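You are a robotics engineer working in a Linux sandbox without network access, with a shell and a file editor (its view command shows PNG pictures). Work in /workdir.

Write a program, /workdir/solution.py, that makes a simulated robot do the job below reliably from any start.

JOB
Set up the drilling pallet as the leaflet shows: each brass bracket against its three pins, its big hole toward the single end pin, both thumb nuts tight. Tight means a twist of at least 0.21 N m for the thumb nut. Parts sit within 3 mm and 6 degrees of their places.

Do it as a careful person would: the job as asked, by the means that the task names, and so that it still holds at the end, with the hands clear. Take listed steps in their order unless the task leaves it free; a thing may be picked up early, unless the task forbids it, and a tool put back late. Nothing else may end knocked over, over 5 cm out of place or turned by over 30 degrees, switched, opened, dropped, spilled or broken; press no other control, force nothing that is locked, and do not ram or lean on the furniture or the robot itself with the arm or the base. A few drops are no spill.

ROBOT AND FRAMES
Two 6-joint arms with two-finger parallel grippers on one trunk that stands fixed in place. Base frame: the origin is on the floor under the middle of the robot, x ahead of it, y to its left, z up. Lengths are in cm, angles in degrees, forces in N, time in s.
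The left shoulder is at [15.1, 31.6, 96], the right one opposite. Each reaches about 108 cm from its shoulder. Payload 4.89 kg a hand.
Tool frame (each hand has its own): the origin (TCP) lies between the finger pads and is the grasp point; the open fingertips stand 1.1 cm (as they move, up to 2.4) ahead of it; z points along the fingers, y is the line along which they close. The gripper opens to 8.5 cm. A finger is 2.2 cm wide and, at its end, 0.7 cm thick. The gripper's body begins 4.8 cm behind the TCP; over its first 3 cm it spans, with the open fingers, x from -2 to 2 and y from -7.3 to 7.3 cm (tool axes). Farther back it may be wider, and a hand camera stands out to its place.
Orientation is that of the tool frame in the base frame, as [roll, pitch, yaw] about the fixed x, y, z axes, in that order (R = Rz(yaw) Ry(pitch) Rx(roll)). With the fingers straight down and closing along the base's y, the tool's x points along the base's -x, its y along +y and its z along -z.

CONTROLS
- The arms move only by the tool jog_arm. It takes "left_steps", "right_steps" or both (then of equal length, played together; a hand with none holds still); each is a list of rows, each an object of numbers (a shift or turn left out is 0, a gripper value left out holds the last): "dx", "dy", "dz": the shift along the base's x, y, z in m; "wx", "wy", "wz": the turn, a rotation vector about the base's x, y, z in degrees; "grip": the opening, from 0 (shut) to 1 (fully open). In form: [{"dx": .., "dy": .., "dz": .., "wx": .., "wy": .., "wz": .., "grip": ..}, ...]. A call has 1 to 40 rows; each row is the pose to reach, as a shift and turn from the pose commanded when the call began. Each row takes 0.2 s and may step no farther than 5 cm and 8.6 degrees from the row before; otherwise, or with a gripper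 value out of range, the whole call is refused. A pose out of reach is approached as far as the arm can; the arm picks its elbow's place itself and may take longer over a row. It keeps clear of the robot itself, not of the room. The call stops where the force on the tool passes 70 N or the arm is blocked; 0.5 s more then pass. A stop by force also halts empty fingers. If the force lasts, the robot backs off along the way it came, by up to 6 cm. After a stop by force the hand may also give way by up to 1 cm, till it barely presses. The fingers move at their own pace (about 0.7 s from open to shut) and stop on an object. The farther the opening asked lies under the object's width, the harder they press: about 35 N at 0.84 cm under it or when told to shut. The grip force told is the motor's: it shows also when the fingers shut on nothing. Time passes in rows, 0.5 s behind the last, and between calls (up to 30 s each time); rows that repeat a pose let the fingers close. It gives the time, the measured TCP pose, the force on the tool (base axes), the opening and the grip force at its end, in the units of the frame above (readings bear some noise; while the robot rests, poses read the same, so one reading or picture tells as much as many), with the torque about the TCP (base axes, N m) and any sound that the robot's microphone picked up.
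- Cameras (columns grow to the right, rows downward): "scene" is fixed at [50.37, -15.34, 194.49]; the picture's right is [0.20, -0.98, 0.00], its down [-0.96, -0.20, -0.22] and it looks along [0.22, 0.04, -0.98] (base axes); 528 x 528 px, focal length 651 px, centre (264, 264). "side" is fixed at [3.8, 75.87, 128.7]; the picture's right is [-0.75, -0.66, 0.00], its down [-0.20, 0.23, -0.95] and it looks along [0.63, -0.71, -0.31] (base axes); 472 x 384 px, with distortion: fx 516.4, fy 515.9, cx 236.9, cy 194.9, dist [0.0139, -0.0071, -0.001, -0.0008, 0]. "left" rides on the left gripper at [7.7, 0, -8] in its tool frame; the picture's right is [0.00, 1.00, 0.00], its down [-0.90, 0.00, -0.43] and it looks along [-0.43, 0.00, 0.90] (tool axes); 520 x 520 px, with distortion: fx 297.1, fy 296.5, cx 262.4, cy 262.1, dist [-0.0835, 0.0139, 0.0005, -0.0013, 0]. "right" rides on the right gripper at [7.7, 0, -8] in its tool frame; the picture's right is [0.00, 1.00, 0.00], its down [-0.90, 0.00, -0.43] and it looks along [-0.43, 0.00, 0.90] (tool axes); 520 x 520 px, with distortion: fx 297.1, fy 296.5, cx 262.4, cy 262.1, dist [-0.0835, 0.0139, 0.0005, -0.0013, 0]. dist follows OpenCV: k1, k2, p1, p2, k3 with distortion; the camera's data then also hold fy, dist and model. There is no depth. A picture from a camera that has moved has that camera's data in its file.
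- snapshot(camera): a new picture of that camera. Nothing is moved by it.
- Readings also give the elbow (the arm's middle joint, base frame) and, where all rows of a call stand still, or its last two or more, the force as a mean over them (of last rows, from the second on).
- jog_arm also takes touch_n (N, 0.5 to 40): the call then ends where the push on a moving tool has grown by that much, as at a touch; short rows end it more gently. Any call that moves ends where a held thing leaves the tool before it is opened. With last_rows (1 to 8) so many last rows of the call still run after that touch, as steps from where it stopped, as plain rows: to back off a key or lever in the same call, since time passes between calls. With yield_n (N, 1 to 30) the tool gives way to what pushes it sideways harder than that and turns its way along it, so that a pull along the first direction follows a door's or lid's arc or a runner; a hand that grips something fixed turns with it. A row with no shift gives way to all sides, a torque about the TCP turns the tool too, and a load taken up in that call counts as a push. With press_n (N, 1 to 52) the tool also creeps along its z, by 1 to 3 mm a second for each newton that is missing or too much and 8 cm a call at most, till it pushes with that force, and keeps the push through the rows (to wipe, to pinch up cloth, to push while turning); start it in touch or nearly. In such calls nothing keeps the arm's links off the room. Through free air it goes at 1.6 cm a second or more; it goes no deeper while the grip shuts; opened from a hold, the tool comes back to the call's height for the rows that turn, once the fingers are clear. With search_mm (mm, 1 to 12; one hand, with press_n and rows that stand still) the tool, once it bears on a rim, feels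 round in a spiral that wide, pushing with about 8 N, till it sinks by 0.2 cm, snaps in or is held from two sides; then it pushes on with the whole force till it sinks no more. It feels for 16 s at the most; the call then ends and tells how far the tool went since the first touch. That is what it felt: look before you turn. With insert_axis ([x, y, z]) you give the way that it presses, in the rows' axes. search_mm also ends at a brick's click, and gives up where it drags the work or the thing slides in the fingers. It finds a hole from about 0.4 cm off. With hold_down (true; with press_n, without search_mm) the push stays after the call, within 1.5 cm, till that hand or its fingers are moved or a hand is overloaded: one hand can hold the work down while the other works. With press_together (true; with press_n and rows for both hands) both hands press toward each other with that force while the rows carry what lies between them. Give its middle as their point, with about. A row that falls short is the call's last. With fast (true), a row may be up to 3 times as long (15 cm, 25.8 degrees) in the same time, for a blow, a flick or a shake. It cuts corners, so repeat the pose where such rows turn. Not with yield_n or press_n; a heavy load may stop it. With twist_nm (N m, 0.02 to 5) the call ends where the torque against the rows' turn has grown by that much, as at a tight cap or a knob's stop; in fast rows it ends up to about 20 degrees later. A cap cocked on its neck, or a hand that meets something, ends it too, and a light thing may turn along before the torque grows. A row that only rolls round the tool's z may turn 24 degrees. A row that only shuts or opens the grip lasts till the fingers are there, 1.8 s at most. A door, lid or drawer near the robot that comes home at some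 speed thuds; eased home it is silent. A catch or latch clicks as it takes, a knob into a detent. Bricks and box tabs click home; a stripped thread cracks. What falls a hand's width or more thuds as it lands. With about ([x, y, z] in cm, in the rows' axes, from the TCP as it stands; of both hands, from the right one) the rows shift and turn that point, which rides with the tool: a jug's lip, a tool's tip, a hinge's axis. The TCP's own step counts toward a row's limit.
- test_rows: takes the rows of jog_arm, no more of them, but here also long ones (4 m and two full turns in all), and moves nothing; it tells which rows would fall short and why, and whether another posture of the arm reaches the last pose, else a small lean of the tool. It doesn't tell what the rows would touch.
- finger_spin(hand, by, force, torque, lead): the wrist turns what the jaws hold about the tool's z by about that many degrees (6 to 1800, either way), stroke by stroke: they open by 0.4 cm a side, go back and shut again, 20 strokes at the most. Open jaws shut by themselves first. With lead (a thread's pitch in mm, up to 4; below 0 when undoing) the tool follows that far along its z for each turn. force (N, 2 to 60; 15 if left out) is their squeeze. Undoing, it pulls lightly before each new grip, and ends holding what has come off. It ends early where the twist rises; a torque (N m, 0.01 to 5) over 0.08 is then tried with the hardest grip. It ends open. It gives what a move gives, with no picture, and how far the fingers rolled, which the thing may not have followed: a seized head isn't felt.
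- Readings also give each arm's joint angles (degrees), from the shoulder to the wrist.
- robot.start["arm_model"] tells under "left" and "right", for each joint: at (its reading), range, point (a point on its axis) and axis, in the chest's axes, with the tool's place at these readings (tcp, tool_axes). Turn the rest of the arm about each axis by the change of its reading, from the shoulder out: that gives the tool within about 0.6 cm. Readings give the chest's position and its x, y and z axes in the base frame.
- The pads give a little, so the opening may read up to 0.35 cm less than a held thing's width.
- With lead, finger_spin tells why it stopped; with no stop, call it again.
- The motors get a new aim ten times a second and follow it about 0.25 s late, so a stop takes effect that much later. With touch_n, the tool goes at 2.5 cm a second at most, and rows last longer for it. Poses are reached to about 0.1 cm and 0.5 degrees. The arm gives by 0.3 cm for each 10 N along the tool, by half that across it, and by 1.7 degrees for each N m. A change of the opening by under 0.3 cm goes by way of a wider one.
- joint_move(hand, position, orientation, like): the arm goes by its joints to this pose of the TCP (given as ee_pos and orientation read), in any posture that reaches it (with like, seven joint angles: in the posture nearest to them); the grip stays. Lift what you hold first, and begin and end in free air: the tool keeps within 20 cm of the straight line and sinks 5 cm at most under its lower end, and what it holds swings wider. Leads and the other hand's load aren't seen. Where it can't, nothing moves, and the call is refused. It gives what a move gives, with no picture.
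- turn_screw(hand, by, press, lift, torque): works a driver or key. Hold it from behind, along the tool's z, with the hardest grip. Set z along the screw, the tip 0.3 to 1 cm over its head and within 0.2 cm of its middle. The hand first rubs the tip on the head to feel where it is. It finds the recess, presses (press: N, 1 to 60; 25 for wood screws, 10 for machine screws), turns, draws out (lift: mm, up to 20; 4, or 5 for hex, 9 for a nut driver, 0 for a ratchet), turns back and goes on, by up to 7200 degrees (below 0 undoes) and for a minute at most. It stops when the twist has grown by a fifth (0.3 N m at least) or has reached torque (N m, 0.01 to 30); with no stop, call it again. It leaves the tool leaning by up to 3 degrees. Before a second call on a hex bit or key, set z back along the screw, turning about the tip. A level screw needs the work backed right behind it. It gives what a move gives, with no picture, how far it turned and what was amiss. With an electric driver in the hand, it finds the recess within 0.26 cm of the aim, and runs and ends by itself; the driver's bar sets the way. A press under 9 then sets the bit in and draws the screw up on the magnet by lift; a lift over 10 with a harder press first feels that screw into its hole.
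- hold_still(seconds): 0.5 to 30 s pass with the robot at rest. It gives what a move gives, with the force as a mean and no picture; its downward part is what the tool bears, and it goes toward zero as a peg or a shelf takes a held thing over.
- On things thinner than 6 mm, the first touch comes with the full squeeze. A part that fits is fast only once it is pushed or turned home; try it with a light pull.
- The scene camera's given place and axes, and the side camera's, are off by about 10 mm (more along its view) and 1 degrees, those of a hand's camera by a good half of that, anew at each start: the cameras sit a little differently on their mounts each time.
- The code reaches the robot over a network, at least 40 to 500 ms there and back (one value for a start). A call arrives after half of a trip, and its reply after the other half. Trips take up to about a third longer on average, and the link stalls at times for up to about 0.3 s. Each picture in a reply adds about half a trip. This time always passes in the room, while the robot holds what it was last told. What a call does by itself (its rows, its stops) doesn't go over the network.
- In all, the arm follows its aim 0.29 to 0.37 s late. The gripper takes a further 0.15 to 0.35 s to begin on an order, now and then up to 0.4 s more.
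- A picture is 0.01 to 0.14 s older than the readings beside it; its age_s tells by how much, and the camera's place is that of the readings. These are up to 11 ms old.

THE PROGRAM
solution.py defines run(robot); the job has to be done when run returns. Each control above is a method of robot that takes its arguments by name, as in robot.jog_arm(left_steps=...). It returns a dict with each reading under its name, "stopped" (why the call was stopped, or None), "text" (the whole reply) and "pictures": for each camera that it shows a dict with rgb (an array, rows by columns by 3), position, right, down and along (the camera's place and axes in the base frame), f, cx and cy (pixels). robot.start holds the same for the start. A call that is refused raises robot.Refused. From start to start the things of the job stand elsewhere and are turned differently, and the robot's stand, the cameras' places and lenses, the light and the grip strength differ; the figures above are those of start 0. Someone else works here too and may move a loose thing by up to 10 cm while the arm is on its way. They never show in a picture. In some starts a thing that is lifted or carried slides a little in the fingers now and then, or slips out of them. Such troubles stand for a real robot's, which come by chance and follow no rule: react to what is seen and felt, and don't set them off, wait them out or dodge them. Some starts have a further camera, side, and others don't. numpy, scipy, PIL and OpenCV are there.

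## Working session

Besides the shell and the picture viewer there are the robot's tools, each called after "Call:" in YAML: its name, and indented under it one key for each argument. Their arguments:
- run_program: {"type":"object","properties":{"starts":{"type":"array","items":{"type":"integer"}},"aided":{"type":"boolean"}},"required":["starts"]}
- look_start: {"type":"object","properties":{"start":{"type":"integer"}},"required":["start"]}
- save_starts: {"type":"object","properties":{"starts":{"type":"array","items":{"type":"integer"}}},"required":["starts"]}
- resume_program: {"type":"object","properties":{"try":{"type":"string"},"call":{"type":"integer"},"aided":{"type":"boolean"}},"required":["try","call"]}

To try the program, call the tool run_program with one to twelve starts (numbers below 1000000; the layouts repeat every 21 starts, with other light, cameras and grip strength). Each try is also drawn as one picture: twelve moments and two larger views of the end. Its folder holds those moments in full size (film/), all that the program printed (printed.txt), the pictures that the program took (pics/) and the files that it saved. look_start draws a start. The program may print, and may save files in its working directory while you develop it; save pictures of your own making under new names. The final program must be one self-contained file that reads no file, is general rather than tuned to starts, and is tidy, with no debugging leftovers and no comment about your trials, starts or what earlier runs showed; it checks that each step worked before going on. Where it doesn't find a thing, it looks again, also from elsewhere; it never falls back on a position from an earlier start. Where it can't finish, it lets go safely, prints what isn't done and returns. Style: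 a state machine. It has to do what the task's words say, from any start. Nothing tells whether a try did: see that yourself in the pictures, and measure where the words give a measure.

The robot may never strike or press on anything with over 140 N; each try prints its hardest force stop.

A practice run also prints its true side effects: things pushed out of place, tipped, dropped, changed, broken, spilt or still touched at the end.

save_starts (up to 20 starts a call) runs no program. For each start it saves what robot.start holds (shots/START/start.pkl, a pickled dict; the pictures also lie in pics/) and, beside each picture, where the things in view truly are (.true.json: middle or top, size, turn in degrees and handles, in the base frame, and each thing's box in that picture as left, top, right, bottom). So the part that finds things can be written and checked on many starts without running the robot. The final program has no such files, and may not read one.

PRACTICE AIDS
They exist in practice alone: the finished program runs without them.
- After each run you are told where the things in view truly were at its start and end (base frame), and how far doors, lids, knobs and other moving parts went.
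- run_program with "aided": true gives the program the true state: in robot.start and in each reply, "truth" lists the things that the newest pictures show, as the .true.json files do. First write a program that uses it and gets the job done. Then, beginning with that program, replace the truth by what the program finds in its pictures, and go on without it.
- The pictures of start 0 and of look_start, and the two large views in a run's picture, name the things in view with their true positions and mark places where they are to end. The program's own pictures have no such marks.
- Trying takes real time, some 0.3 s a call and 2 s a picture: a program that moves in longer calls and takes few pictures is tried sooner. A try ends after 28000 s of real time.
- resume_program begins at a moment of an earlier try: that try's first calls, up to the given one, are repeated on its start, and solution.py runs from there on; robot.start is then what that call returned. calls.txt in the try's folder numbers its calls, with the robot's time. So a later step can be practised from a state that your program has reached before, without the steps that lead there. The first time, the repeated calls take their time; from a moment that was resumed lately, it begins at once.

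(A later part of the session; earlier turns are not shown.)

View /workdir/v/scenes0.png

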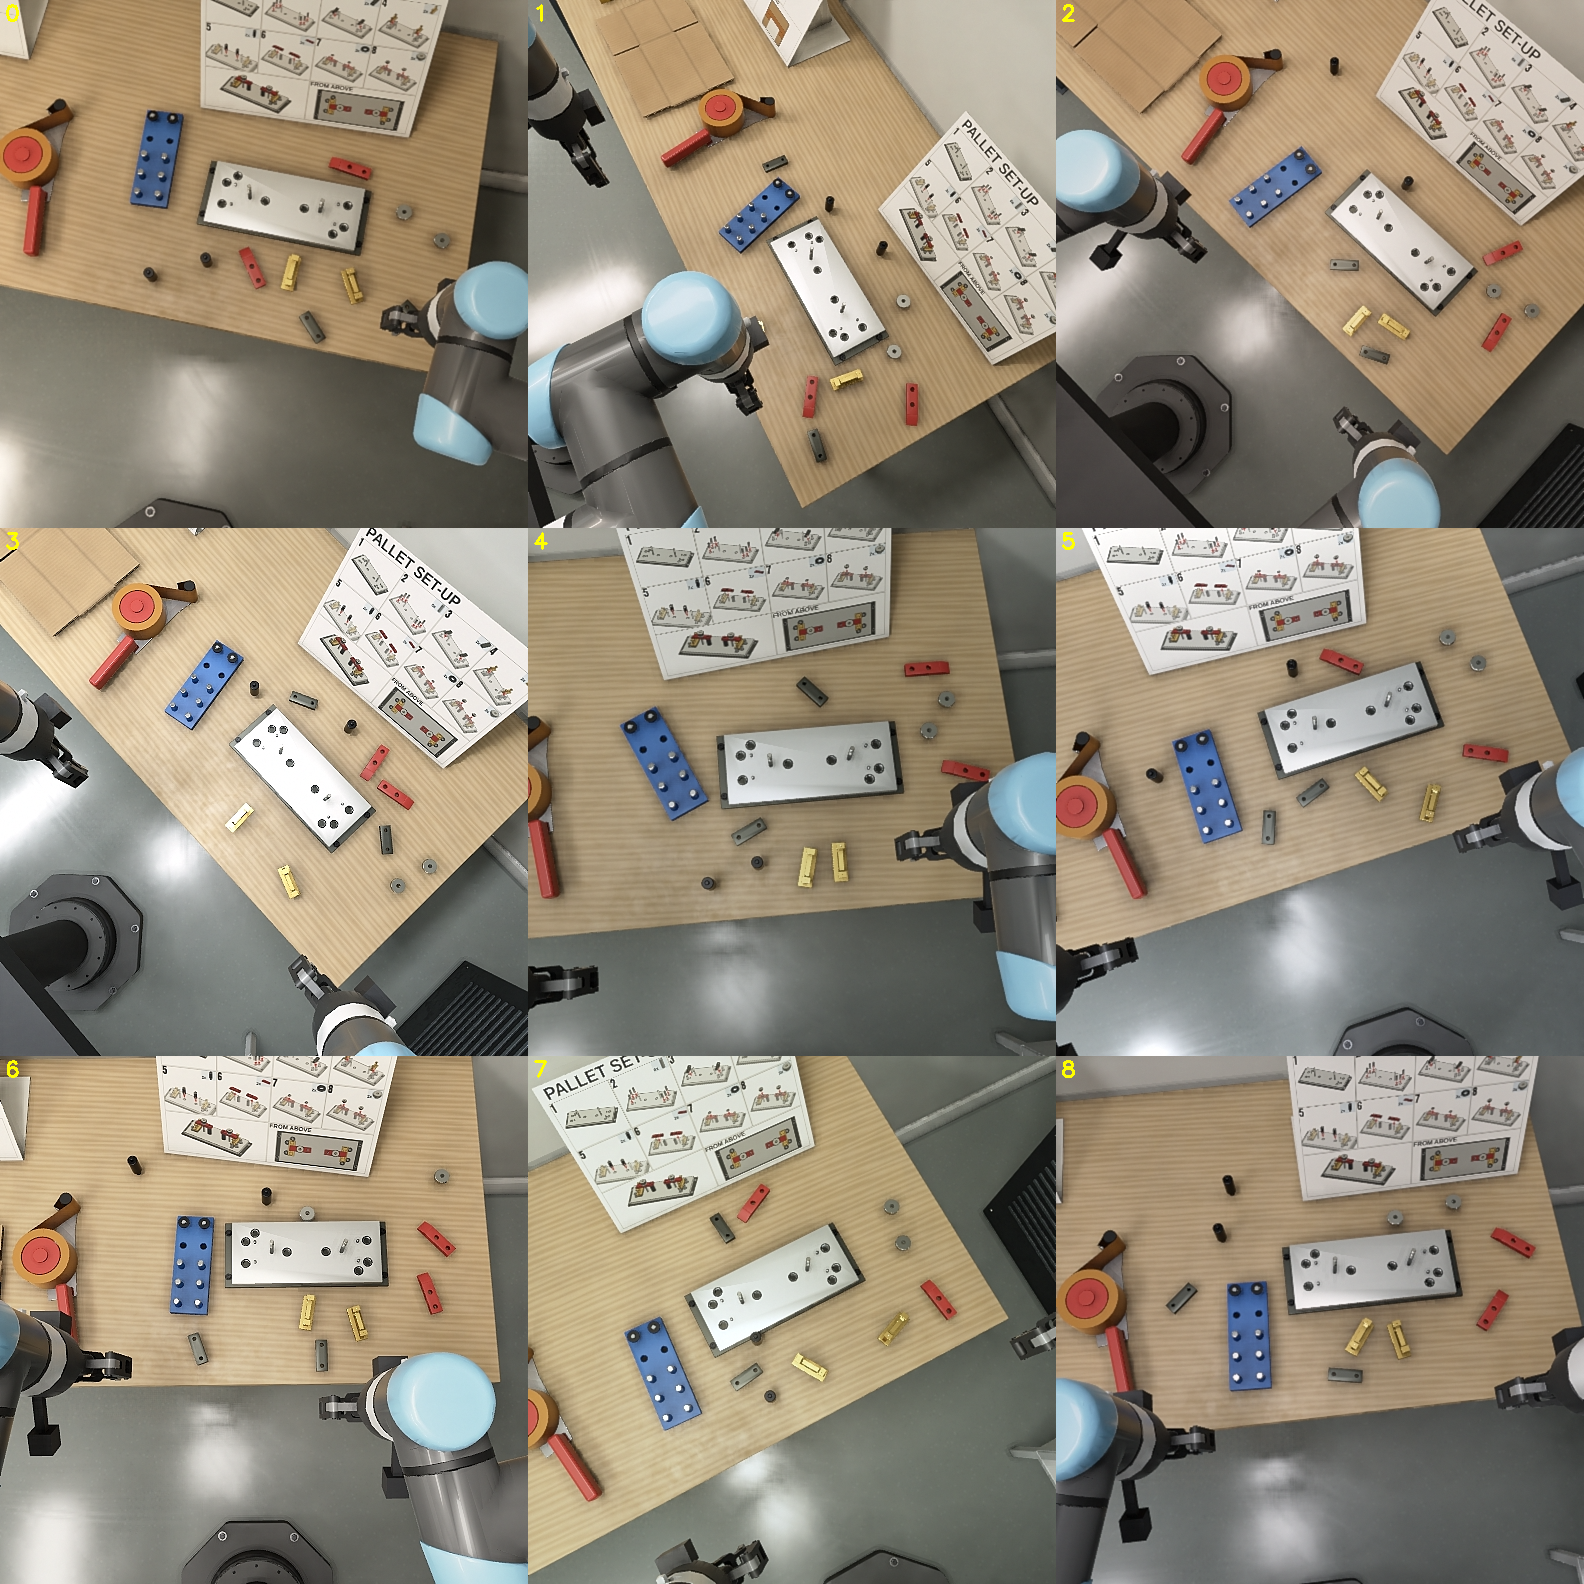

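View /workdir/v/scenes1.png

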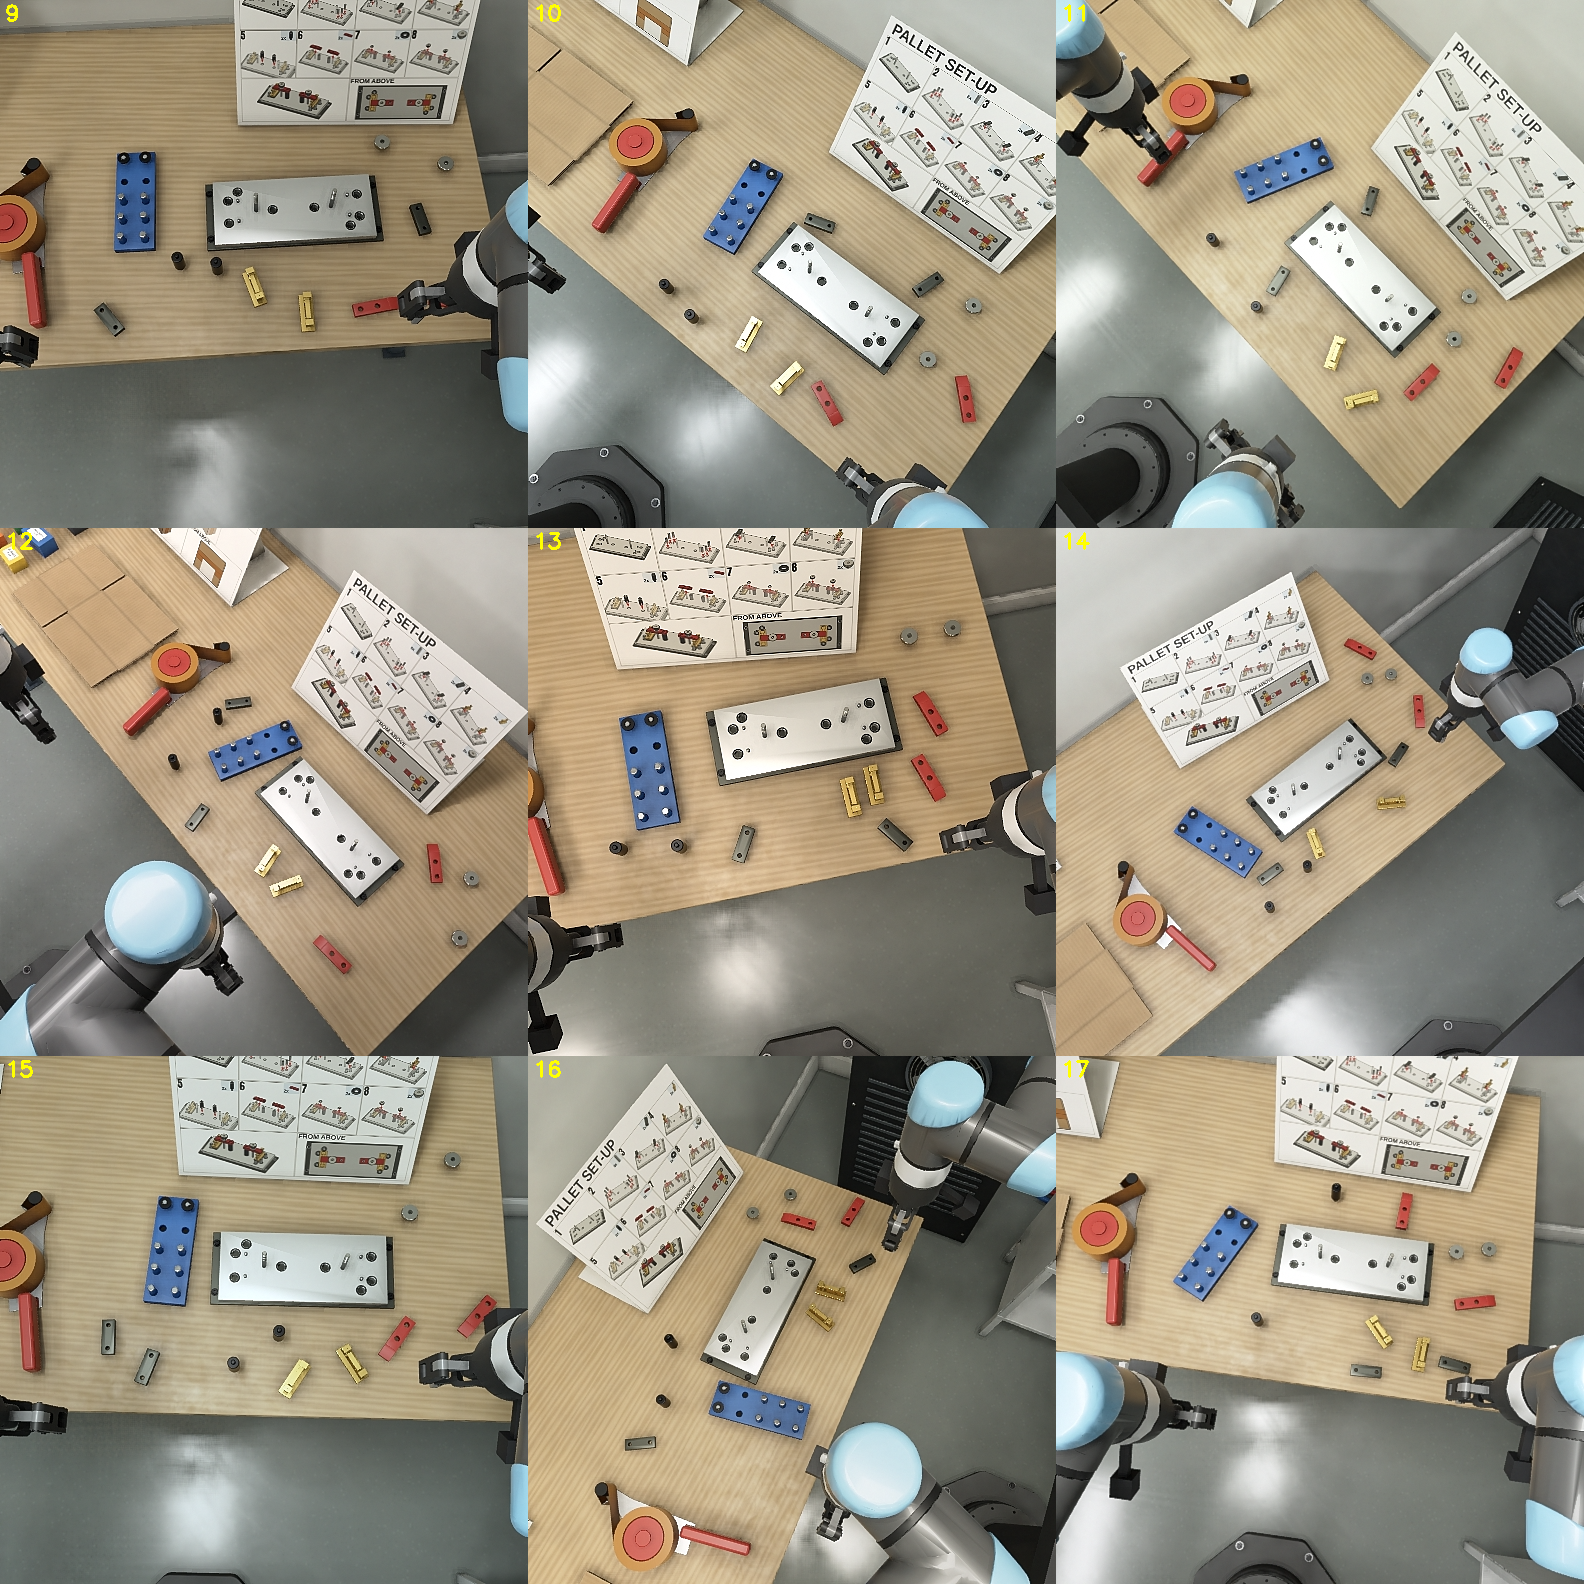

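```bash
cd /workdir; python3 -c "
import json,glob,collections,numpy as np
allr=collections.defaultdict(list)
for s in range(40):
    seen={}
    for f in glob.glob(f'shots/{s}/pics/*.true.json'):
        j=json.load(open(f))
        if set(j)!={'time_s','things'}: print(j.keys())
        for t in j['things']:
            seen[(t['name'],tuple(t['centre']))]=t
            if set(t)-{'name','centre','size','yaw','tilt','foot_top_z','box'}: print(t)
    for t in seen.values(): allr[t['name']].append(t['centre']+t['size']+[t['yaw'],t['tilt']]+t['foot_top_z'])
    print(s,len(seen),[(t['centre'],t['yaw']) for t in seen.values() if t['name'] in('brass bracket','thick washer')])
np.set_printoptions(suppress=True,linewidth=200)
for k,v in allr.items():
    v=np.array(v);print(k,len(v),v.min(0),v.max(0))
"
```

```text
0 16 [([76.9, -15.3, 75.8], -94.0), ([102.1, 17.5, 76.8], -86.0), ([76.8, -27.0, 75.8], -63.0), ([102.4, 13.5, 76.8], -86.0)]
1 16 [([65.2, -17.2, 75.8], -104.0), ([86.6, 10.3, 76.8], -72.0), ([78.5, -36.1, 75.8], -99.0), ([87.8, 6.5, 76.8], -72.0)]
2 16 [([66.0, -21.3, 75.8], -88.0), ([82.9, 11.7, 76.8], -98.0), ([70.4, -27.6, 75.8], -171.0), ([82.3, 7.7, 76.8], -98.0)]
3 16 [([68.9, -13.8, 75.8], -86.0), ([90.3, 16.5, 76.8], -78.0), ([67.4, -30.6, 75.8], -20.0), ([91.2, 12.6, 76.8], -78.0)]
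4 16 [([66.5, -14.5, 75.8], -105.0), ([93.4, 14.1, 76.8], -65.0), ([67.0, -20.1, 75.8], -92.0), ([95.0, 10.4, 76.8], -65.0)]
5 16 [([76.9, -11.3, 75.8], -66.0), ([93.7, 19.2, 76.8], -89.0), ([70.3, -20.2, 75.8], 56.0), ([93.8, 15.2, 76.8], -89.0)]
6 16 [([72.7, -11.5, 75.8], -100.0), ([90.6, 12.4, 76.8], -93.0), ([70.5, -21.1, 75.8], -76.0), ([90.4, 8.4, 76.8], -93.0)]
7 16 [([73.2, -10.3, 75.8], 122.0), ([92.9, 15.7, 76.8], -93.0), ([72.3, -27.5, 75.8], 22.0), ([92.7, 11.7, 76.8], -93.0)]
8 16 [([72.2, -12.8, 75.8], -127.0), ([82.9, 8.5, 76.8], -92.0), ([70.9, -19.7, 75.8], -80.0), ([82.7, 4.5, 76.8], -92.0)]
9 16 [([70.3, -13.6, 75.8], -73.0), ([96.4, 9.3, 76.8], -91.0), ([65.3, -22.4, 75.8], -90.0), ([96.4, 5.3, 76.8], -91.0)]
10 16 [([68.2, -13.1, 75.8], -79.0), ([95.1, 7.7, 76.8], -81.0), ([66.3, -23.9, 75.8], -98.0), ([95.7, 3.8, 76.8], -81.0)]
11 16 [([70.1, -18.7, 75.8], -64.0), ([96.7, 15.0, 76.8], -110.0), ([67.7, -28.6, 75.8], 60.0), ([95.4, 11.2, 76.8], -110.0)]
12 16 [([70.3, -13.8, 75.8], -74.0), ([92.7, 6.5, 76.8], -106.0), ([69.8, -20.2, 75.8], -110.0), ([91.5, 2.7, 76.8], -106.0)]
13 16 [([71.6, -17.0, 75.8], -89.0), ([90.9, 17.6, 76.8], -90.0), ([72.8, -21.2, 75.8], -91.0), ([90.9, 13.6, 76.8], -90.0)]
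14 16 [([72.6, -6.3, 75.8], 70.0), ([94.2, 14.7, 76.8], -73.0), ([68.9, -25.8, 75.8], 146.0), ([95.4, 10.9, 76.8], -73.0)]
15 16 [([65.2, -20.3, 75.8], -123.0), ([95.6, 3.0, 76.8], -94.0), ([68.1, -30.1, 75.8], -57.0), ([95.3, -1.0, 76.8], -94.0)]
16 16 [([71.4, -24.6, 75.8], 72.0), ([82.4, 2.1, 76.8], -81.0), ([71.7, -31.2, 75.8], -84.0), ([83.0, -1.8, 76.8], -81.0)]
17 16 [([76.2, -18.3, 75.8], -49.0), ([96.1, 14.8, 76.8], -115.0), ([72.8, -26.9, 75.8], -96.0), ([94.3, 11.2, 76.8], -115.0)]
18 16 [([70.1, -19.2, 75.8], -148.0), ([86.6, 12.0, 76.8], -76.0), ([72.5, -29.4, 75.8], -100.0), ([87.6, 8.1, 76.8], -76.0)]
19 16 [([70.4, -14.5, 75.8], -61.0), ([80.8, 18.5, 76.8], -51.0), ([68.6, -30.1, 75.8], -87.0), ([83.3, 15.4, 76.8], -51.0)]
20 16 [([75.8, -16.0, 75.8], -104.0), ([100.9, 13.4, 76.8], -97.0), ([76.4, -10.2, 75.8], -102.0), ([100.5, 9.4, 76.8], -97.0)]
21 16 [([76.9, -15.2, 75.8], -94.0), ([102.1, 17.5, 76.8], -86.0), ([76.8, -27.0, 75.8], -62.0), ([102.4, 13.5, 76.8], -86.0)]
22 16 [([65.2, -17.2, 75.8], -104.0), ([86.6, 10.3, 76.8], -72.0), ([78.5, -36.1, 75.8], -99.0), ([87.8, 6.5, 76.8], -72.0)]
23 16 [([66.0, -21.3, 75.8], -88.0), ([82.9, 11.6, 76.8], -98.0), ([70.4, -27.7, 75.8], -171.0), ([82.3, 7.7, 76.8], -98.0)]
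24 16 [([68.9, -13.8, 75.8], -86.0), ([90.4, 16.5, 76.8], -78.0), ([67.4, -30.7, 75.8], -20.0), ([91.2, 12.6, 76.8], -78.0)]
25 16 [([66.5, -14.5, 75.8], -105.0), ([93.4, 14.1, 76.8], -65.0), ([67.0, -20.1, 75.8], -92.0), ([95.0, 10.4, 76.8], -65.0)]
26 16 [([76.9, -11.3, 75.8], -66.0), ([93.7, 19.2, 76.8], -89.0), ([70.3, -20.2, 75.8], 56.0), ([93.8, 15.2, 76.8], -89.0)]
27 16 [([72.7, -11.6, 75.8], -100.0), ([90.6, 12.4, 76.8], -94.0), ([70.5, -21.1, 75.8], -76.0), ([90.4, 8.4, 76.8], -94.0)]
28 16 [([73.2, -10.3, 75.8], 122.0), ([92.9, 15.7, 76.8], -93.0), ([72.3, -27.5, 75.8], 22.0), ([92.7, 11.7, 76.8], -93.0)]
29 16 [([72.2, -12.9, 75.8], -127.0), ([82.9, 8.5, 76.8], -92.0), ([70.9, -19.7, 75.8], -80.0), ([82.7, 4.5, 76.8], -92.0)]
30 16 [([70.3, -13.6, 75.8], -73.0), ([96.4, 9.3, 76.8], -91.0), ([65.3, -22.4, 75.8], -90.0), ([96.4, 5.3, 76.8], -91.0)]
31 16 [([68.2, -13.1, 75.8], -79.0), ([95.0, 7.8, 76.8], -81.0), ([66.4, -23.9, 75.8], -98.0), ([95.7, 3.8, 76.8], -81.0)]
32 16 [([70.1, -18.7, 75.8], -64.0), ([96.7, 15.0, 76.8], -110.0), ([67.7, -28.6, 75.8], 60.0), ([95.4, 11.2, 76.8], -110.0)]
33 16 [([70.3, -13.8, 75.8], -74.0), ([92.7, 6.5, 76.8], -106.0), ([69.8, -20.2, 75.8], -110.0), ([91.5, 2.7, 76.8], -106.0)]
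34 16 [([71.6, -17.0, 75.8], -89.0), ([90.9, 17.5, 76.8], -90.0), ([72.8, -21.3, 75.8], -91.0), ([90.9, 13.5, 76.8], -90.0)]
35 16 [([72.6, -6.3, 75.8], 70.0), ([94.2, 14.8, 76.8], -73.0), ([68.9, -25.8, 75.8], 146.0), ([95.4, 11.0, 76.8], -73.0)]
36 16 [([65.2, -20.3, 75.8], -123.0), ([95.6, 3.0, 76.8], -94.0), ([68.1, -30.1, 75.8], -57.0), ([95.3, -1.0, 76.8], -94.0)]
37 16 [([71.4, -24.6, 75.8], 72.0), ([82.4, 2.1, 76.8], -81.0), ([71.7, -31.2, 75.8], -84.0), ([83.0, -1.8, 76.8], -81.0)]
38 16 [([76.2, -18.3, 75.8], -49.0), ([96.1, 14.8, 76.8], -115.0), ([72.8, -26.9, 75.8], -96.0), ([94.3, 11.2, 76.8], -115.0)]
39 16 [([70.1, -19.2, 75.8], -148.0), ([86.6, 12.0, 76.8], -76.0), ([72.5, -29.4, 75.8], -100.0), ([87.6, 8.1, 76.8], -76.0)]
locating pin 240 [  66.4   -4.4   75.9    1.2    1.2    3.8 -115.     0.    74.    77.8] [ 93.9  21.7  76.3   1.2   1.2   3.8 -51.    0.   74.4  78.2]
heel post 80 [  62.9  -17.5   77.1    2.     2.     6.3 -178.     0.    74.    80.3] [103.7  25.   77.1   2.    2.    6.3 171.    0.   74.   80.3]
rest block 80 [  63.3  -44.7   74.6    2.2    6.     1.2 -178.     0.    74.    75.2] [104.9  18.7  74.6   2.2   6.    1.2 144.    0.   74.   75.2]
brass bracket 80 [  65.2  -36.1   75.8    2.4    6.6    3.6 -171.     0.    74.    77.6] [ 78.5  -6.3  75.8   2.4   6.6   3.6 146.    0.   74.   77.6]
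strap clamp 80 [  65.6  -52.6   74.6    8.2    2.2    1.2 -180.     0.    74.    75.2] [106.8  -7.8  74.6   8.2   2.2   1.2 175.    0.   74.   75.2]
thick washer 80 [  80.8   -1.8   76.8    2.3    2.3    0.4 -115.     0.    76.6   77. ] [102.4  19.2  76.8   2.3   2.3   0.4 -51.    0.   76.6  77. ]
```

Call:
look_start:
  start: 2

```text
time: 0.0
left_ee_pos: [55.37, 8.62, 108.41]
left_orientation: [180.0, 0.0, 180.0]
left_wrist_force: [0.7, 0.5, 0.7]
left_ft_torque: [0.01, 0.0, 0.02]
left_opening: 8.51
left_grasp_force: 0.1
left_joint angles: [21.1, 12.5, 0.0, 84.7, 97.2, 90.0, 21.1]
left_elbow: [14.39, 37.99, 137.7]
right_ee_pos: [53.09, -34.7, 104.67]
right_orientation: [-180.0, 0.0, 180.0]
right_wrist_force: [-0.1, -0.7, 0.1]
right_ft_torque: [-0.02, 0.01, 0.01]
right_opening: 8.51
right_grasp_force: 0.0
right_joint angles: [-7.5, -3.1, 0.0, 107.2, 104.1, 90.0, -7.5]
right_elbow: [3.93, -41.07, 138.47]
chest position: [-0.01, 0.01, 96.02]
chest axes: [[1.0, 0.0, 0.0], [0.0, 1.0, 0.0], [0.0, 0.0, 1.0]]
pictures: runs/003_start2/pics/000_scene.png, runs/003_start2/pics/000_right.png, runs/003_start2/pics/000_left.png, runs/003_start2/pics/000_side.png
```

View /workdir/runs/003_start2/pics/000_scene.png

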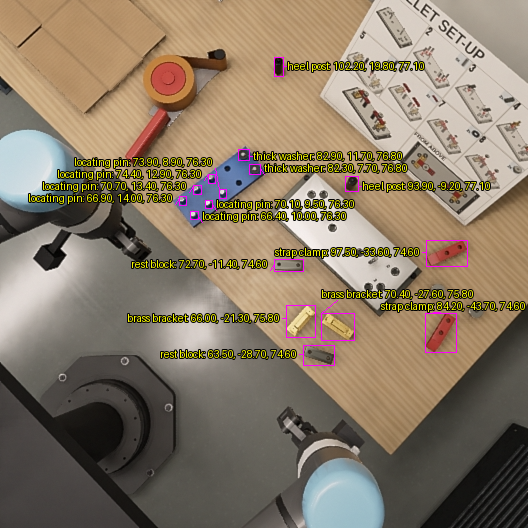

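```bash
cd /workdir; python3 -c "
import json,glob,collections,numpy as np
for s in range(21):
    seen={}
    for f in glob.glob(f'shots/{s}/pics/*.true.json'):
        j=json.load(open(f))
        for t in j['things']:
            seen[(t['name'],tuple(t['centre']))]=t
    print(s,[(t['centre']) for t in seen.values() if t['name'] in('locating pin',)])
import pickle,cv2
ims=[]
for s in (1,2,3,12):
    d=pickle.load(open(f'shots/{s}/start.pkl','rb'))
    ims.append(cv2.resize(d['pictures']['side']['rgb'][:,:,::-1],(472*2,384*2),interpolation=cv2.INTER_CUBIC))
cv2.imwrite('v/a.png',np.vstack([np.hstack(ims[:2]),np.hstack(ims[2:])]))
"
```

```text
0 [[86.1, 16.4, 76.3], [89.9, 16.6, 76.3], [93.7, 16.9, 76.3], [86.3, 12.4, 76.3], [90.1, 12.6, 76.3], [93.9, 12.9, 76.3]]
1 [[71.3, 5.3, 76.3], [74.9, 6.5, 76.3], [78.5, 7.7, 76.3], [72.5, 1.5, 76.3], [76.1, 2.7, 76.3], [79.8, 3.9, 76.3]]
2 [[66.9, 14.0, 76.3], [70.7, 13.4, 76.3], [74.4, 12.9, 76.3], [66.4, 10.0, 76.3], [70.1, 9.5, 76.3], [73.9, 8.9, 76.3]]
3 [[74.6, 13.1, 76.3], [78.3, 13.9, 76.3], [82.0, 14.7, 76.3], [75.5, 9.2, 76.3], [79.2, 10.0, 76.3], [82.9, 10.8, 76.3]]
4 [[78.7, 7.3, 76.3], [82.2, 8.9, 76.3], [85.7, 10.5, 76.3], [80.4, 3.7, 76.3], [83.9, 5.3, 76.3], [87.3, 6.9, 76.3]]
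5 [[77.7, 19.0, 76.3], [81.5, 19.0, 76.3], [85.2, 19.1, 76.3], [77.7, 15.0, 76.3], [81.5, 15.0, 76.3], [85.3, 15.1, 76.3]]
6 [[74.5, 13.4, 76.3], [78.3, 13.1, 76.3], [82.1, 12.9, 76.3], [74.3, 9.4, 76.3], [78.1, 9.1, 76.3], [81.9, 8.9, 76.3]]
7 [[76.8, 16.5, 76.3], [80.6, 16.3, 76.3], [84.4, 16.1, 76.3], [76.6, 12.5, 76.3], [80.4, 12.3, 76.3], [84.2, 12.1, 76.3]]
8 [[66.8, 9.2, 76.3], [70.6, 9.0, 76.3], [74.4, 8.9, 76.3], [66.6, 5.2, 76.3], [70.4, 5.0, 76.3], [74.2, 4.9, 76.3]]
9 [[80.3, 9.4, 76.3], [84.1, 9.4, 76.3], [87.9, 9.4, 76.3], [80.3, 5.4, 76.3], [84.1, 5.4, 76.3], [87.9, 5.4, 76.3]]
10 [[79.2, 5.1, 76.3], [82.9, 5.7, 76.3], [86.7, 6.3, 76.3], [79.8, 1.1, 76.3], [83.6, 1.8, 76.3], [87.3, 2.4, 76.3]]
11 [[81.6, 20.5, 76.3], [85.2, 19.2, 76.3], [88.7, 17.9, 76.3], [80.2, 16.7, 76.3], [83.8, 15.4, 76.3], [87.4, 14.1, 76.3]]
12 [[77.2, 11.1, 76.3], [80.9, 10.0, 76.3], [84.5, 8.9, 76.3], [76.1, 7.2, 76.3], [79.7, 6.2, 76.3], [83.4, 5.1, 76.3]]
13 [[74.8, 17.6, 76.3], [78.6, 17.6, 76.3], [82.4, 17.6, 76.3], [74.8, 13.6, 76.3], [78.6, 13.6, 76.3], [82.4, 13.6, 76.3]]
14 [[78.8, 9.9, 76.3], [82.4, 11.1, 76.3], [86.1, 12.2, 76.3], [80.0, 6.1, 76.3], [83.6, 7.3, 76.3], [87.3, 8.4, 76.3]]
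15 [[79.5, 4.2, 76.3], [83.3, 3.9, 76.3], [87.1, 3.6, 76.3], [79.2, 0.2, 76.3], [83.0, -0.1, 76.3], [86.8, -0.4, 76.3]]
16 [[66.5, -0.5, 76.3], [70.2, 0.2, 76.3], [74.0, 0.8, 76.3], [67.1, -4.4, 76.3], [70.9, -3.8, 76.3], [74.6, -3.2, 76.3]]
17 [[81.5, 21.7, 76.3], [85.0, 20.1, 76.3], [88.4, 18.4, 76.3], [79.8, 18.1, 76.3], [83.2, 16.5, 76.3], [86.7, 14.8, 76.3]]
18 [[71.0, 8.2, 76.3], [74.7, 9.1, 76.3], [78.4, 10.0, 76.3], [71.9, 4.3, 76.3], [75.6, 5.2, 76.3], [79.3, 6.1, 76.3]]
19 [[68.2, 8.4, 76.3], [71.1, 10.8, 76.3], [74.1, 13.2, 76.3], [70.7, 5.3, 76.3], [73.6, 7.7, 76.3], [76.6, 10.1, 76.3]]
20 [[84.9, 15.3, 76.3], [88.7, 14.9, 76.3], [92.5, 14.4, 76.3], [77.7, 14.5, 75.9], [88.2, 10.9, 76.3], [92.0, 10.4, 76.3]]
```

View /workdir/v/a.png

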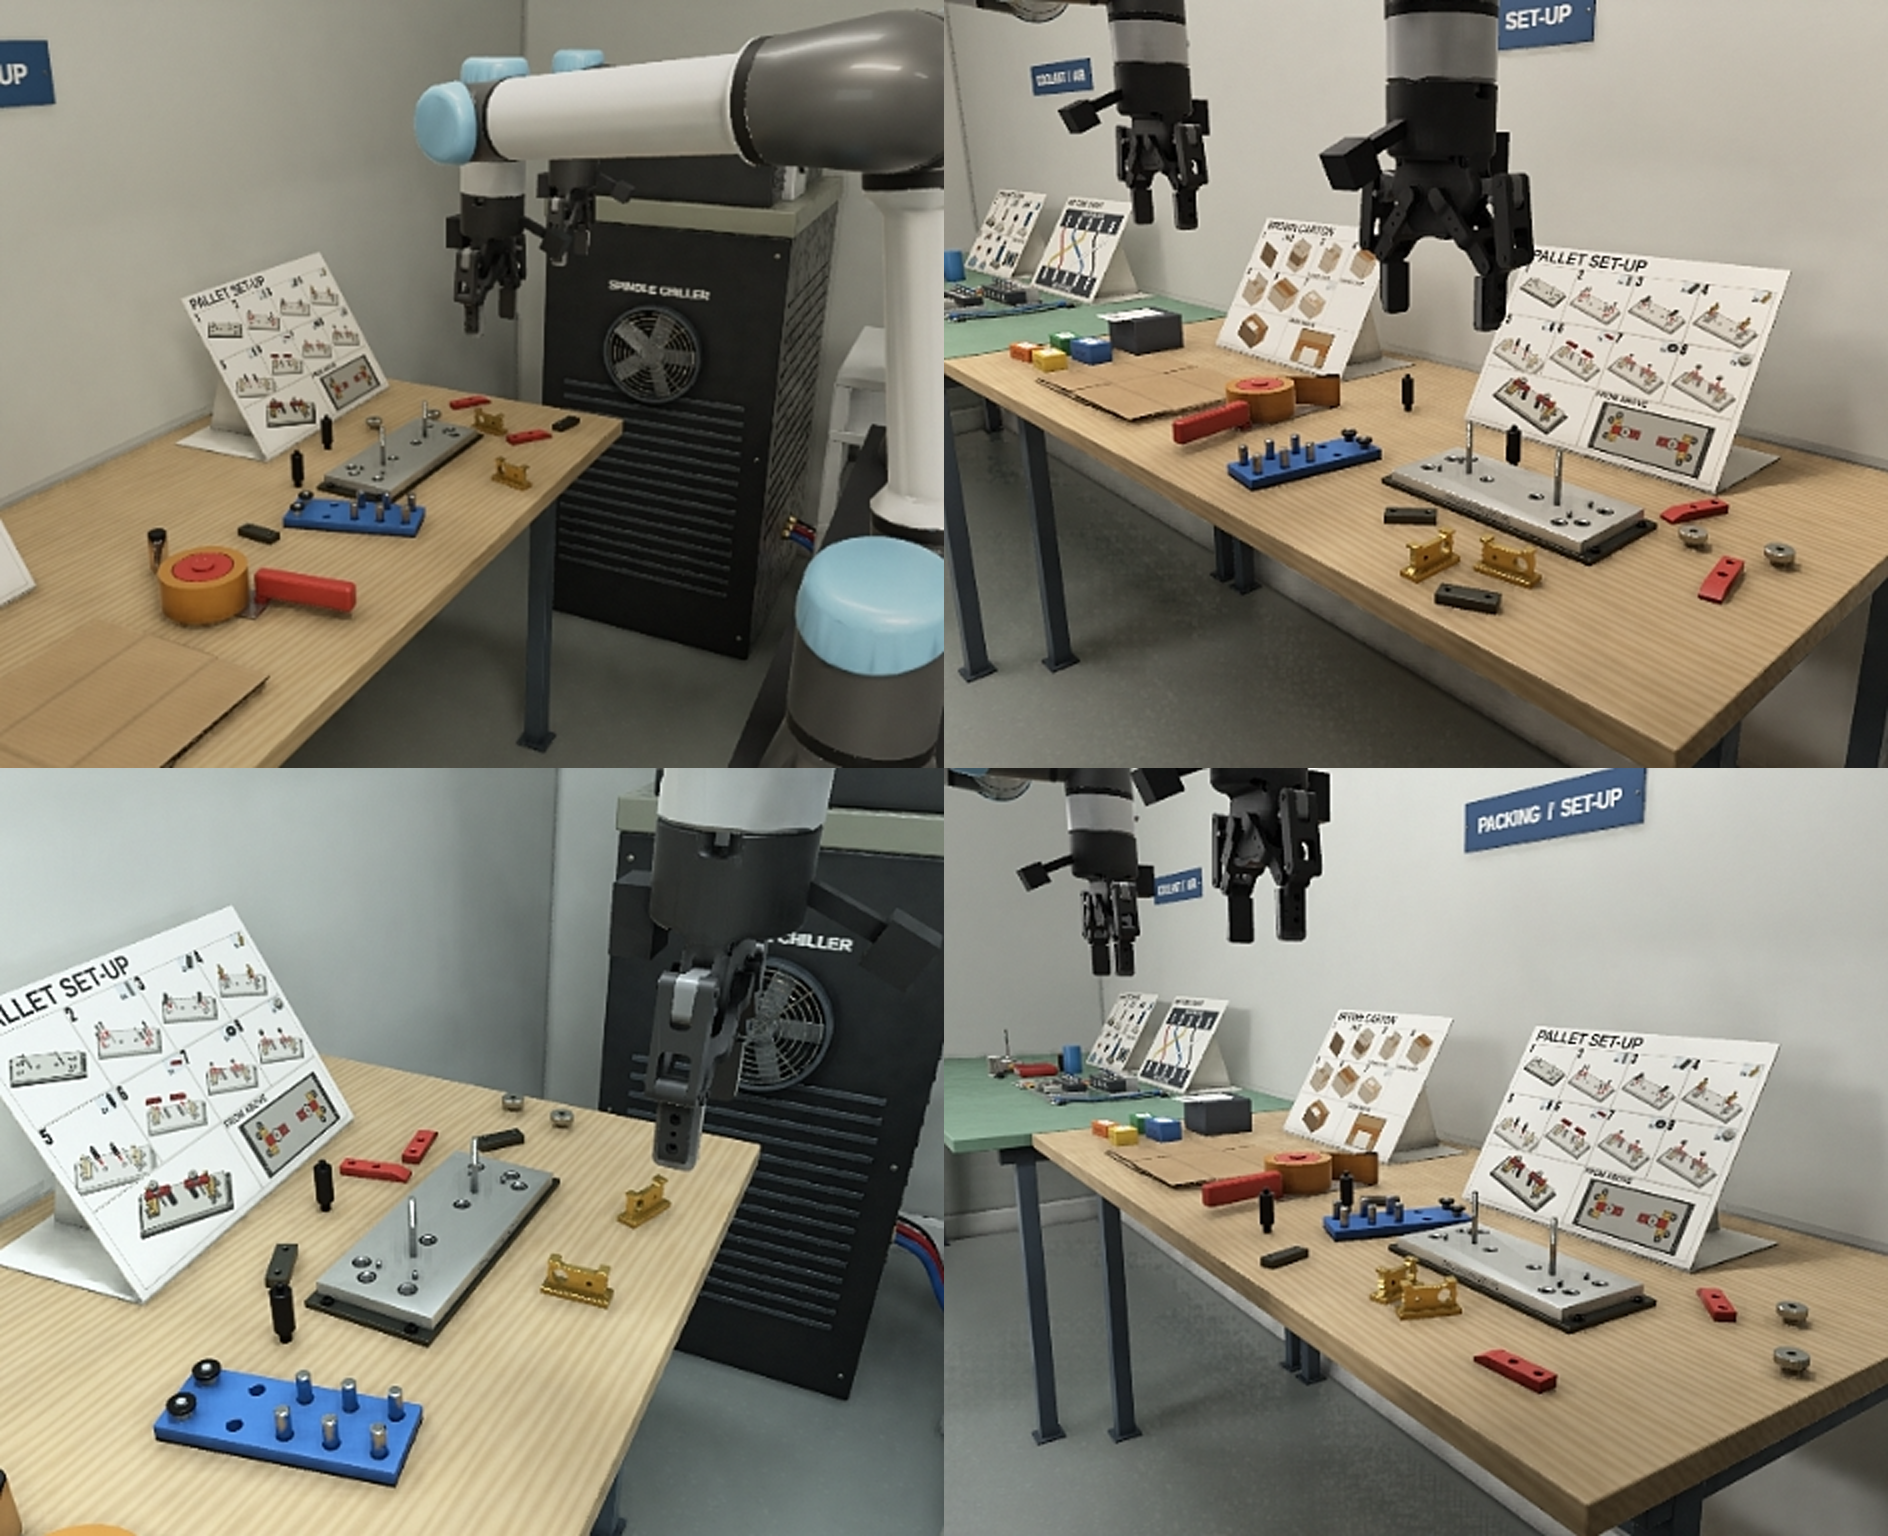

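```bash
cd /workdir; mkdir -p dev; cat > dev/base0.py <<'EOF'
import numpy as np, cv2, pickle
from scipy.spatial.transform import Rotation as Rot

def rot_of(rpy): return Rot.from_euler('xyz', rpy, degrees=True).as_matrix()
DOWN = np.array([[-1., 0, 0], [0, 1, 0], [0, 0, -1]])
def rz(a): return Rot.from_euler('z', a, degrees=True).as_matrix()
def ry(a): return Rot.from_euler('y', a, degrees=True).as_matrix()
def rx(a): return Rot.from_euler('x', a, degrees=True).as_matrix()
CAM_P = np.array([7.7, 0, -8.]); CAM_A = np.array([-0.431, 0, 0.902])

class Arm:
    def __init__(s, robot, side):
        s.robot, s.side = robot, side
        s.take(robot.start)
    def take(s, r):
        s.r = r
        s.p = np.array(r[s.side + '_ee_pos']); s.R = rot_of(r[s.side + '_orientation'])
        s.f = np.array(r[s.side + '_wrist_force']); s.open = r[s.side + '_opening']
        return r
    def jog(s, rows, **kw):
        return s.take(s.robot.jog_arm(**{s.side + '_steps': rows}, **kw))
    def go(s, p, R=None, grip=None, step=4.0, hold=1, **kw):
        R = s.R if R is None else R
        d = np.array(p, float) - s.p
        w = Rot.from_matrix(R @ s.R.T).as_rotvec(degrees=True)
        n = int(max(1, np.ceil(np.linalg.norm(d) / step), np.ceil(np.linalg.norm(w) / 8.0)))
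        rows = []
        for i in list(range(1, n + 1)) + [n] * hold:
            t = i / n
            row = dict(zip(('dx', 'dy', 'dz', 'wx', 'wy', 'wz'), map(float, np.r_[d * t / 100, w * t])))
            if grip is not None: row['grip'] = grip
            rows.append(row)
        return s.jog(rows, **kw)
    def view(s, target, dist, yaw, tilt):
        """camera looks at target from dist; tilt = angle of the view from straight down"""
        R = rz(yaw) @ ry(-(tilt - 25.5)) @ DOWN
        cam = np.array(target, float) - R @ CAM_A * dist
        return cam - R @ CAM_P, R
    def snap(s):
        return s.robot.snapshot(camera=s.side)
    def show(s, tag=''):
        r = s.r
        print(tag, 't', r['time'], 'p', s.p, 'o', r[s.side + '_orientation'], 'f', s.f, 'tq', r[s.side + '_ft_torque'], 'open', s.open, r[s.side + '_grasp_force'], 'j', r[s.side+'_joint angles'], 'stop', r['stopped'])
EOF
cat > dev/e1.py <<'EOF'
def run(robot):
    a = Arm(robot, 'right')
    r = a.go([80, -15, 105]); print(r['text']); print(r.keys(), r['pictures'].keys())
    r = a.snap(); print(r['text']); print(r.keys(), r['pictures'].keys())
    p, R = a.view([113, -13, 88], 32, 0, 60)
    a.go(p, R); a.show(); a.snap()
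    for z, x in ((96, 118), (88, 114)):
        for y in (0, -13, -26):
            p, R = a.view([x, y, z], 19, 0, 65)
            a.go(p, R); a.show(); a.snap()
    for y in (-22, -3):
        p, R = a.view([110, y, 81], 19, 0, 60)
        a.go(p, R); a.show(); a.snap()
    a.go([88, -13, 98], DOWN); a.show(); a.snap()
    for y in (-3, -21):
        a.go([92, y, 90], DOWN); a.show(); a.snap()
EOF
cat dev/base0.py dev/e1.py > solution.py
python3 - <<'EOF'
import pickle,numpy as np
d=pickle.load(open('/workdir/shots/0/start.pkl','rb'))
def ray(c,u,v): return c['along']+c['right']*(u-c['cx'])/c['f']+c['down']*(v-c['cy'])/c['f']
c=d['pictures']['scene']
for u,v in ((201,107),(408,137)):
    r=ray(c,u,v); print(c['position']+r*(74-c['position'][2])/r[2])
def tri(a,b):
    A=np.zeros((3,3));B=np.zeros(3)
    for c,u,v in (a,b):
        r=ray(c,u,v);r/=np.linalg.norm(r);M=np.eye(3)-np.outer(r,r);A+=M;B+=M@c['position']
    return np.linalg.solve(A,B)
s=d['pictures']['side']
print(tri((c,408,137),(s,238,191)))
EOF
```

```text
[106.27083418   9.06026896  74.        ]
[108.24338604 -32.65348689  74.        ]
[101.61153064 -32.66525969  82.95114769]
```

```bash
cd /workdir; cat > dev/e1.py <<'EOF'
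def run(robot):
    a = Arm(robot, 'right')
    r = a.go([80, -15, 105]); print(r['text']); print(r.keys(), r['pictures'].keys())
    r = a.snap(); print(r['text']); print(r.keys(), r['pictures'].keys())
    p, R = a.view([113, -13, 88], 32, 0, 60)
    a.go(p, R); a.show(); a.snap()
    for z, x in ((96, 114), (88, 111)):
        for y in (0, -13, -26):
            p, R = a.view([x, y, z], 19, 0, 65)
            a.go(p, R); a.show(); a.snap()
    for y in (-22, -3):
        p, R = a.view([109, y, 81], 19, 0, 60)
        a.go(p, R); a.show(); a.snap()
    a.go([88, -13, 98], DOWN); a.show(); a.snap()
    for y in (-3, -21):
        a.go([92, y, 90], DOWN); a.show(); a.snap()
EOF
cat dev/base0.py dev/e1.py > solution.py
```

```text
(no output)
```

Call:
run_program:
  starts: [0]
  aided: true

```text
start 0: the program ran to its end; ended at 28 s after 26 calls; force stops 0; side effects: none; picture: runs/004_start0/film.png
truly, at the start (base frame, cm): locating pin middle [86.1, 16.4, 76.3], turned -86.0 degrees; locating pin middle [89.9, 16.6, 76.3], turned -86.0 degrees; locating pin middle [93.7, 16.9, 76.3], turned -86.0 degrees; heel post middle [75.6, 0.6, 77.1], turned 161.0 degrees; rest block middle [67.7, -21.1, 74.6], turned -47.0 degrees; brass bracket middle [76.9, -15.3, 75.8], turned -94.0 degrees; strap clamp middle [100.0, -22.5, 74.6], turned -99.0 degrees; thick washer middle [102.1, 17.5, 76.8], turned -86.0 degrees; locating pin middle [86.3, 12.4, 76.3], turned -86.0 degrees; locating pin middle [90.1, 12.6, 76.3], turned -86.0 degrees; locating pin middle [93.9, 12.9, 76.3], turned -86.0 degrees; heel post middle [70.8, 10.1, 77.1], turned -160.0 degrees; rest block middle [73.7, -39.2, 74.6], turned 144.0 degrees; brass bracket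 middle [76.8, -27.0, 75.8], turned -63.0 degrees; strap clamp middle [76.6, -7.9, 74.6], turned -144.0 degrees; thick washer middle [102.4, 13.5, 76.8], turned -86.0 degrees
truly, at the end (base frame, cm): locating pin middle [86.1, 16.4, 76.3], turned -86.0 degrees; locating pin middle [89.9, 16.6, 76.3], turned -86.0 degrees; locating pin middle [93.7, 16.9, 76.3], turned -86.0 degrees; heel post middle [75.6, 0.6, 77.1], turned 161.0 degrees; rest block middle [67.7, -21.1, 74.6], turned -47.0 degrees; brass bracket middle [76.9, -15.3, 75.8], turned -94.0 degrees; strap clamp middle [100.0, -22.5, 74.6], turned -99.0 degrees; thick washer middle [102.1, 17.5, 76.8], turned -86.0 degrees; locating pin middle [86.3, 12.4, 76.3], turned -86.0 degrees; locating pin middle [90.1, 12.6, 76.3], turned -86.0 degrees; locating pin middle [93.9, 12.9, 76.3], turned -86.0 degrees; heel post middle [70.8, 10.1, 77.1], turned -160.0 degrees; rest block middle [73.7, -39.2, 74.6], turned 144.0 degrees; brass bracket middle [76.8, -27.0, 75.8], turned -63.0 degrees; strap clamp middle [76.6, -7.9, 74.6], turned -144.0 degrees; thick washer middle [102.4, 13.5, 76.8], turned -86.0 degrees
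'text', 'time', 'left_ee_pos', 'left_orientation', 'left_wrist_force', 'left_ft_torque', 'left_opening', 'left_grasp_force', 'left_joint angles', 'left_elbow', 'right_ee_pos', 'right_orientation', 'right_wrist_force', 'right_ft_torque', 'right_opening', 'right_grasp_force', 'right_joint angles', 'right_elbow', "right joints allow a turn about the tool's z of", 'chest position', 'chest axes', 'truth', 'pictures']) dict_keys([])
taken
dict_keys(['stopped', 'text', 'taken', 'truth', 'pictures']) dict_keys(['right'])
 t 4.6 p [ 96.24 -12.91 101.74] o [-179.9, 34.5, -179.9] f [ 1.1 -0.7  0.1] tq [-0.02, -0.01, -0.01] open 8.52 0.1 j [11.4, 52.5, 0.0, 45.9, 132.3, 96.5, 9.4] stop None
 t 7.3 p [101.68  -6.91 102.29] o [179.9, 37.1, 179.9] f [0.2 0.1 0.6] tq [-0.03, -0.01, 0.02] open 8.52 0.1 j [14.7, 74.3, 0.0, 3.6, 114.1, 98.7, 11.9] stop None
 t 9.6 p [102.16  -7.65 102.27] o [179.8, 37.6, 179.8] f [ 0.7 -0.5  0. ] tq [0.01, 0.02, 0.01] open 8.52 0.1 j [14.1, 74.4, 0.0, 3.7, 114.9, 98.5, 11.4] stop None
 t 12.1 p [107.77 -25.99 102.81] o [180.0, 39.3, -179.9] f [ 0.5 -0.7  1.1] tq [0.01, -0.01, 0.0] open 8.52 0.1 j [1.7, 71.9, 0.0, 9.2, 120.5, 91.0, 1.2] stop None
 t 14.1 p [106.64 -16.85  99.88] o [179.8, 39.8, -180.0] f [ 0.1 -0.4  0.6] tq [0.01, -0.01, -0.03] open 8.52 0.2 j [7.7, 76.1, 0.0, 5.3, 121.0, 94.7, 5.9] stop None
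 t 15.8 p [104.75 -12.93  94.82] o [179.9, 39.4, -179.9] f [-0.7  0.7 -0.2] tq [0.0, -0.01, -0.02] open 8.52 0.0 j [10.4, 71.7, 0.0, 21.4, 132.0, 96.4, 8.0] stop None
 t 17.8 p [104.89 -26.    94.72] o [180.0, 39.4, -179.9] f [ 0.2  0.7 -1.3] tq [0.0, -0.05, -0.05] open 8.52 0.2 j [1.8, 63.1, 0.0, 38.9, 141.4, 91.0, 1.3] stop None
 t 19.5 p [103.33 -21.97  88.22] o [-179.6, 34.8, 179.9] f [ 0.  -0.4  0.7] tq [0.04, 0.0, 0.01] open 8.52 0.1 j [4.7, 66.4, 0.0, 39.3, 140.4, 93.1, 3.9] stop None
 t 21.8 p [103.27  -6.59  88.19] o [179.7, 34.4, 180.0] f [-0.4 -0.5 -0.2] tq [0.01, 0.0, -0.01] open 8.52 0.1 j [14.4, 83.6, 0.0, 3.5, 120.8, 97.8, 11.9] stop None
 t 24.1 p [ 88.01 -12.93  98.01] o [-179.9, 0.3, -179.9] f [-0.3 -0.5  0.8] tq [0.03, 0.0, -0.02] open 8.52 0.0 j [10.7, 60.5, 0.0, 21.8, 82.6, 90.1, 10.5] stop None
 t 25.7 p [89.28 -9.63 95.19] o [-179.9, 0.3, -179.8] f [ 0.3 -0.1  0.2] tq [0.01, -0.02, -0.03] open 8.52 0.2 j [12.7, 71.6, 0.0, 3.6, 75.6, 90.2, 12.5] stop None
 t 27.8 p [ 91.95 -21.02  90.04] o [-180.0, -0.1, 179.7] f [0.5 0.6 0. ] tq [-0.03, -0.01, 0.01] open 8.52 0.1 j [5.0, 64.3, 0.0, 25.9, 90.1, 89.9, 5.3] stop None
```

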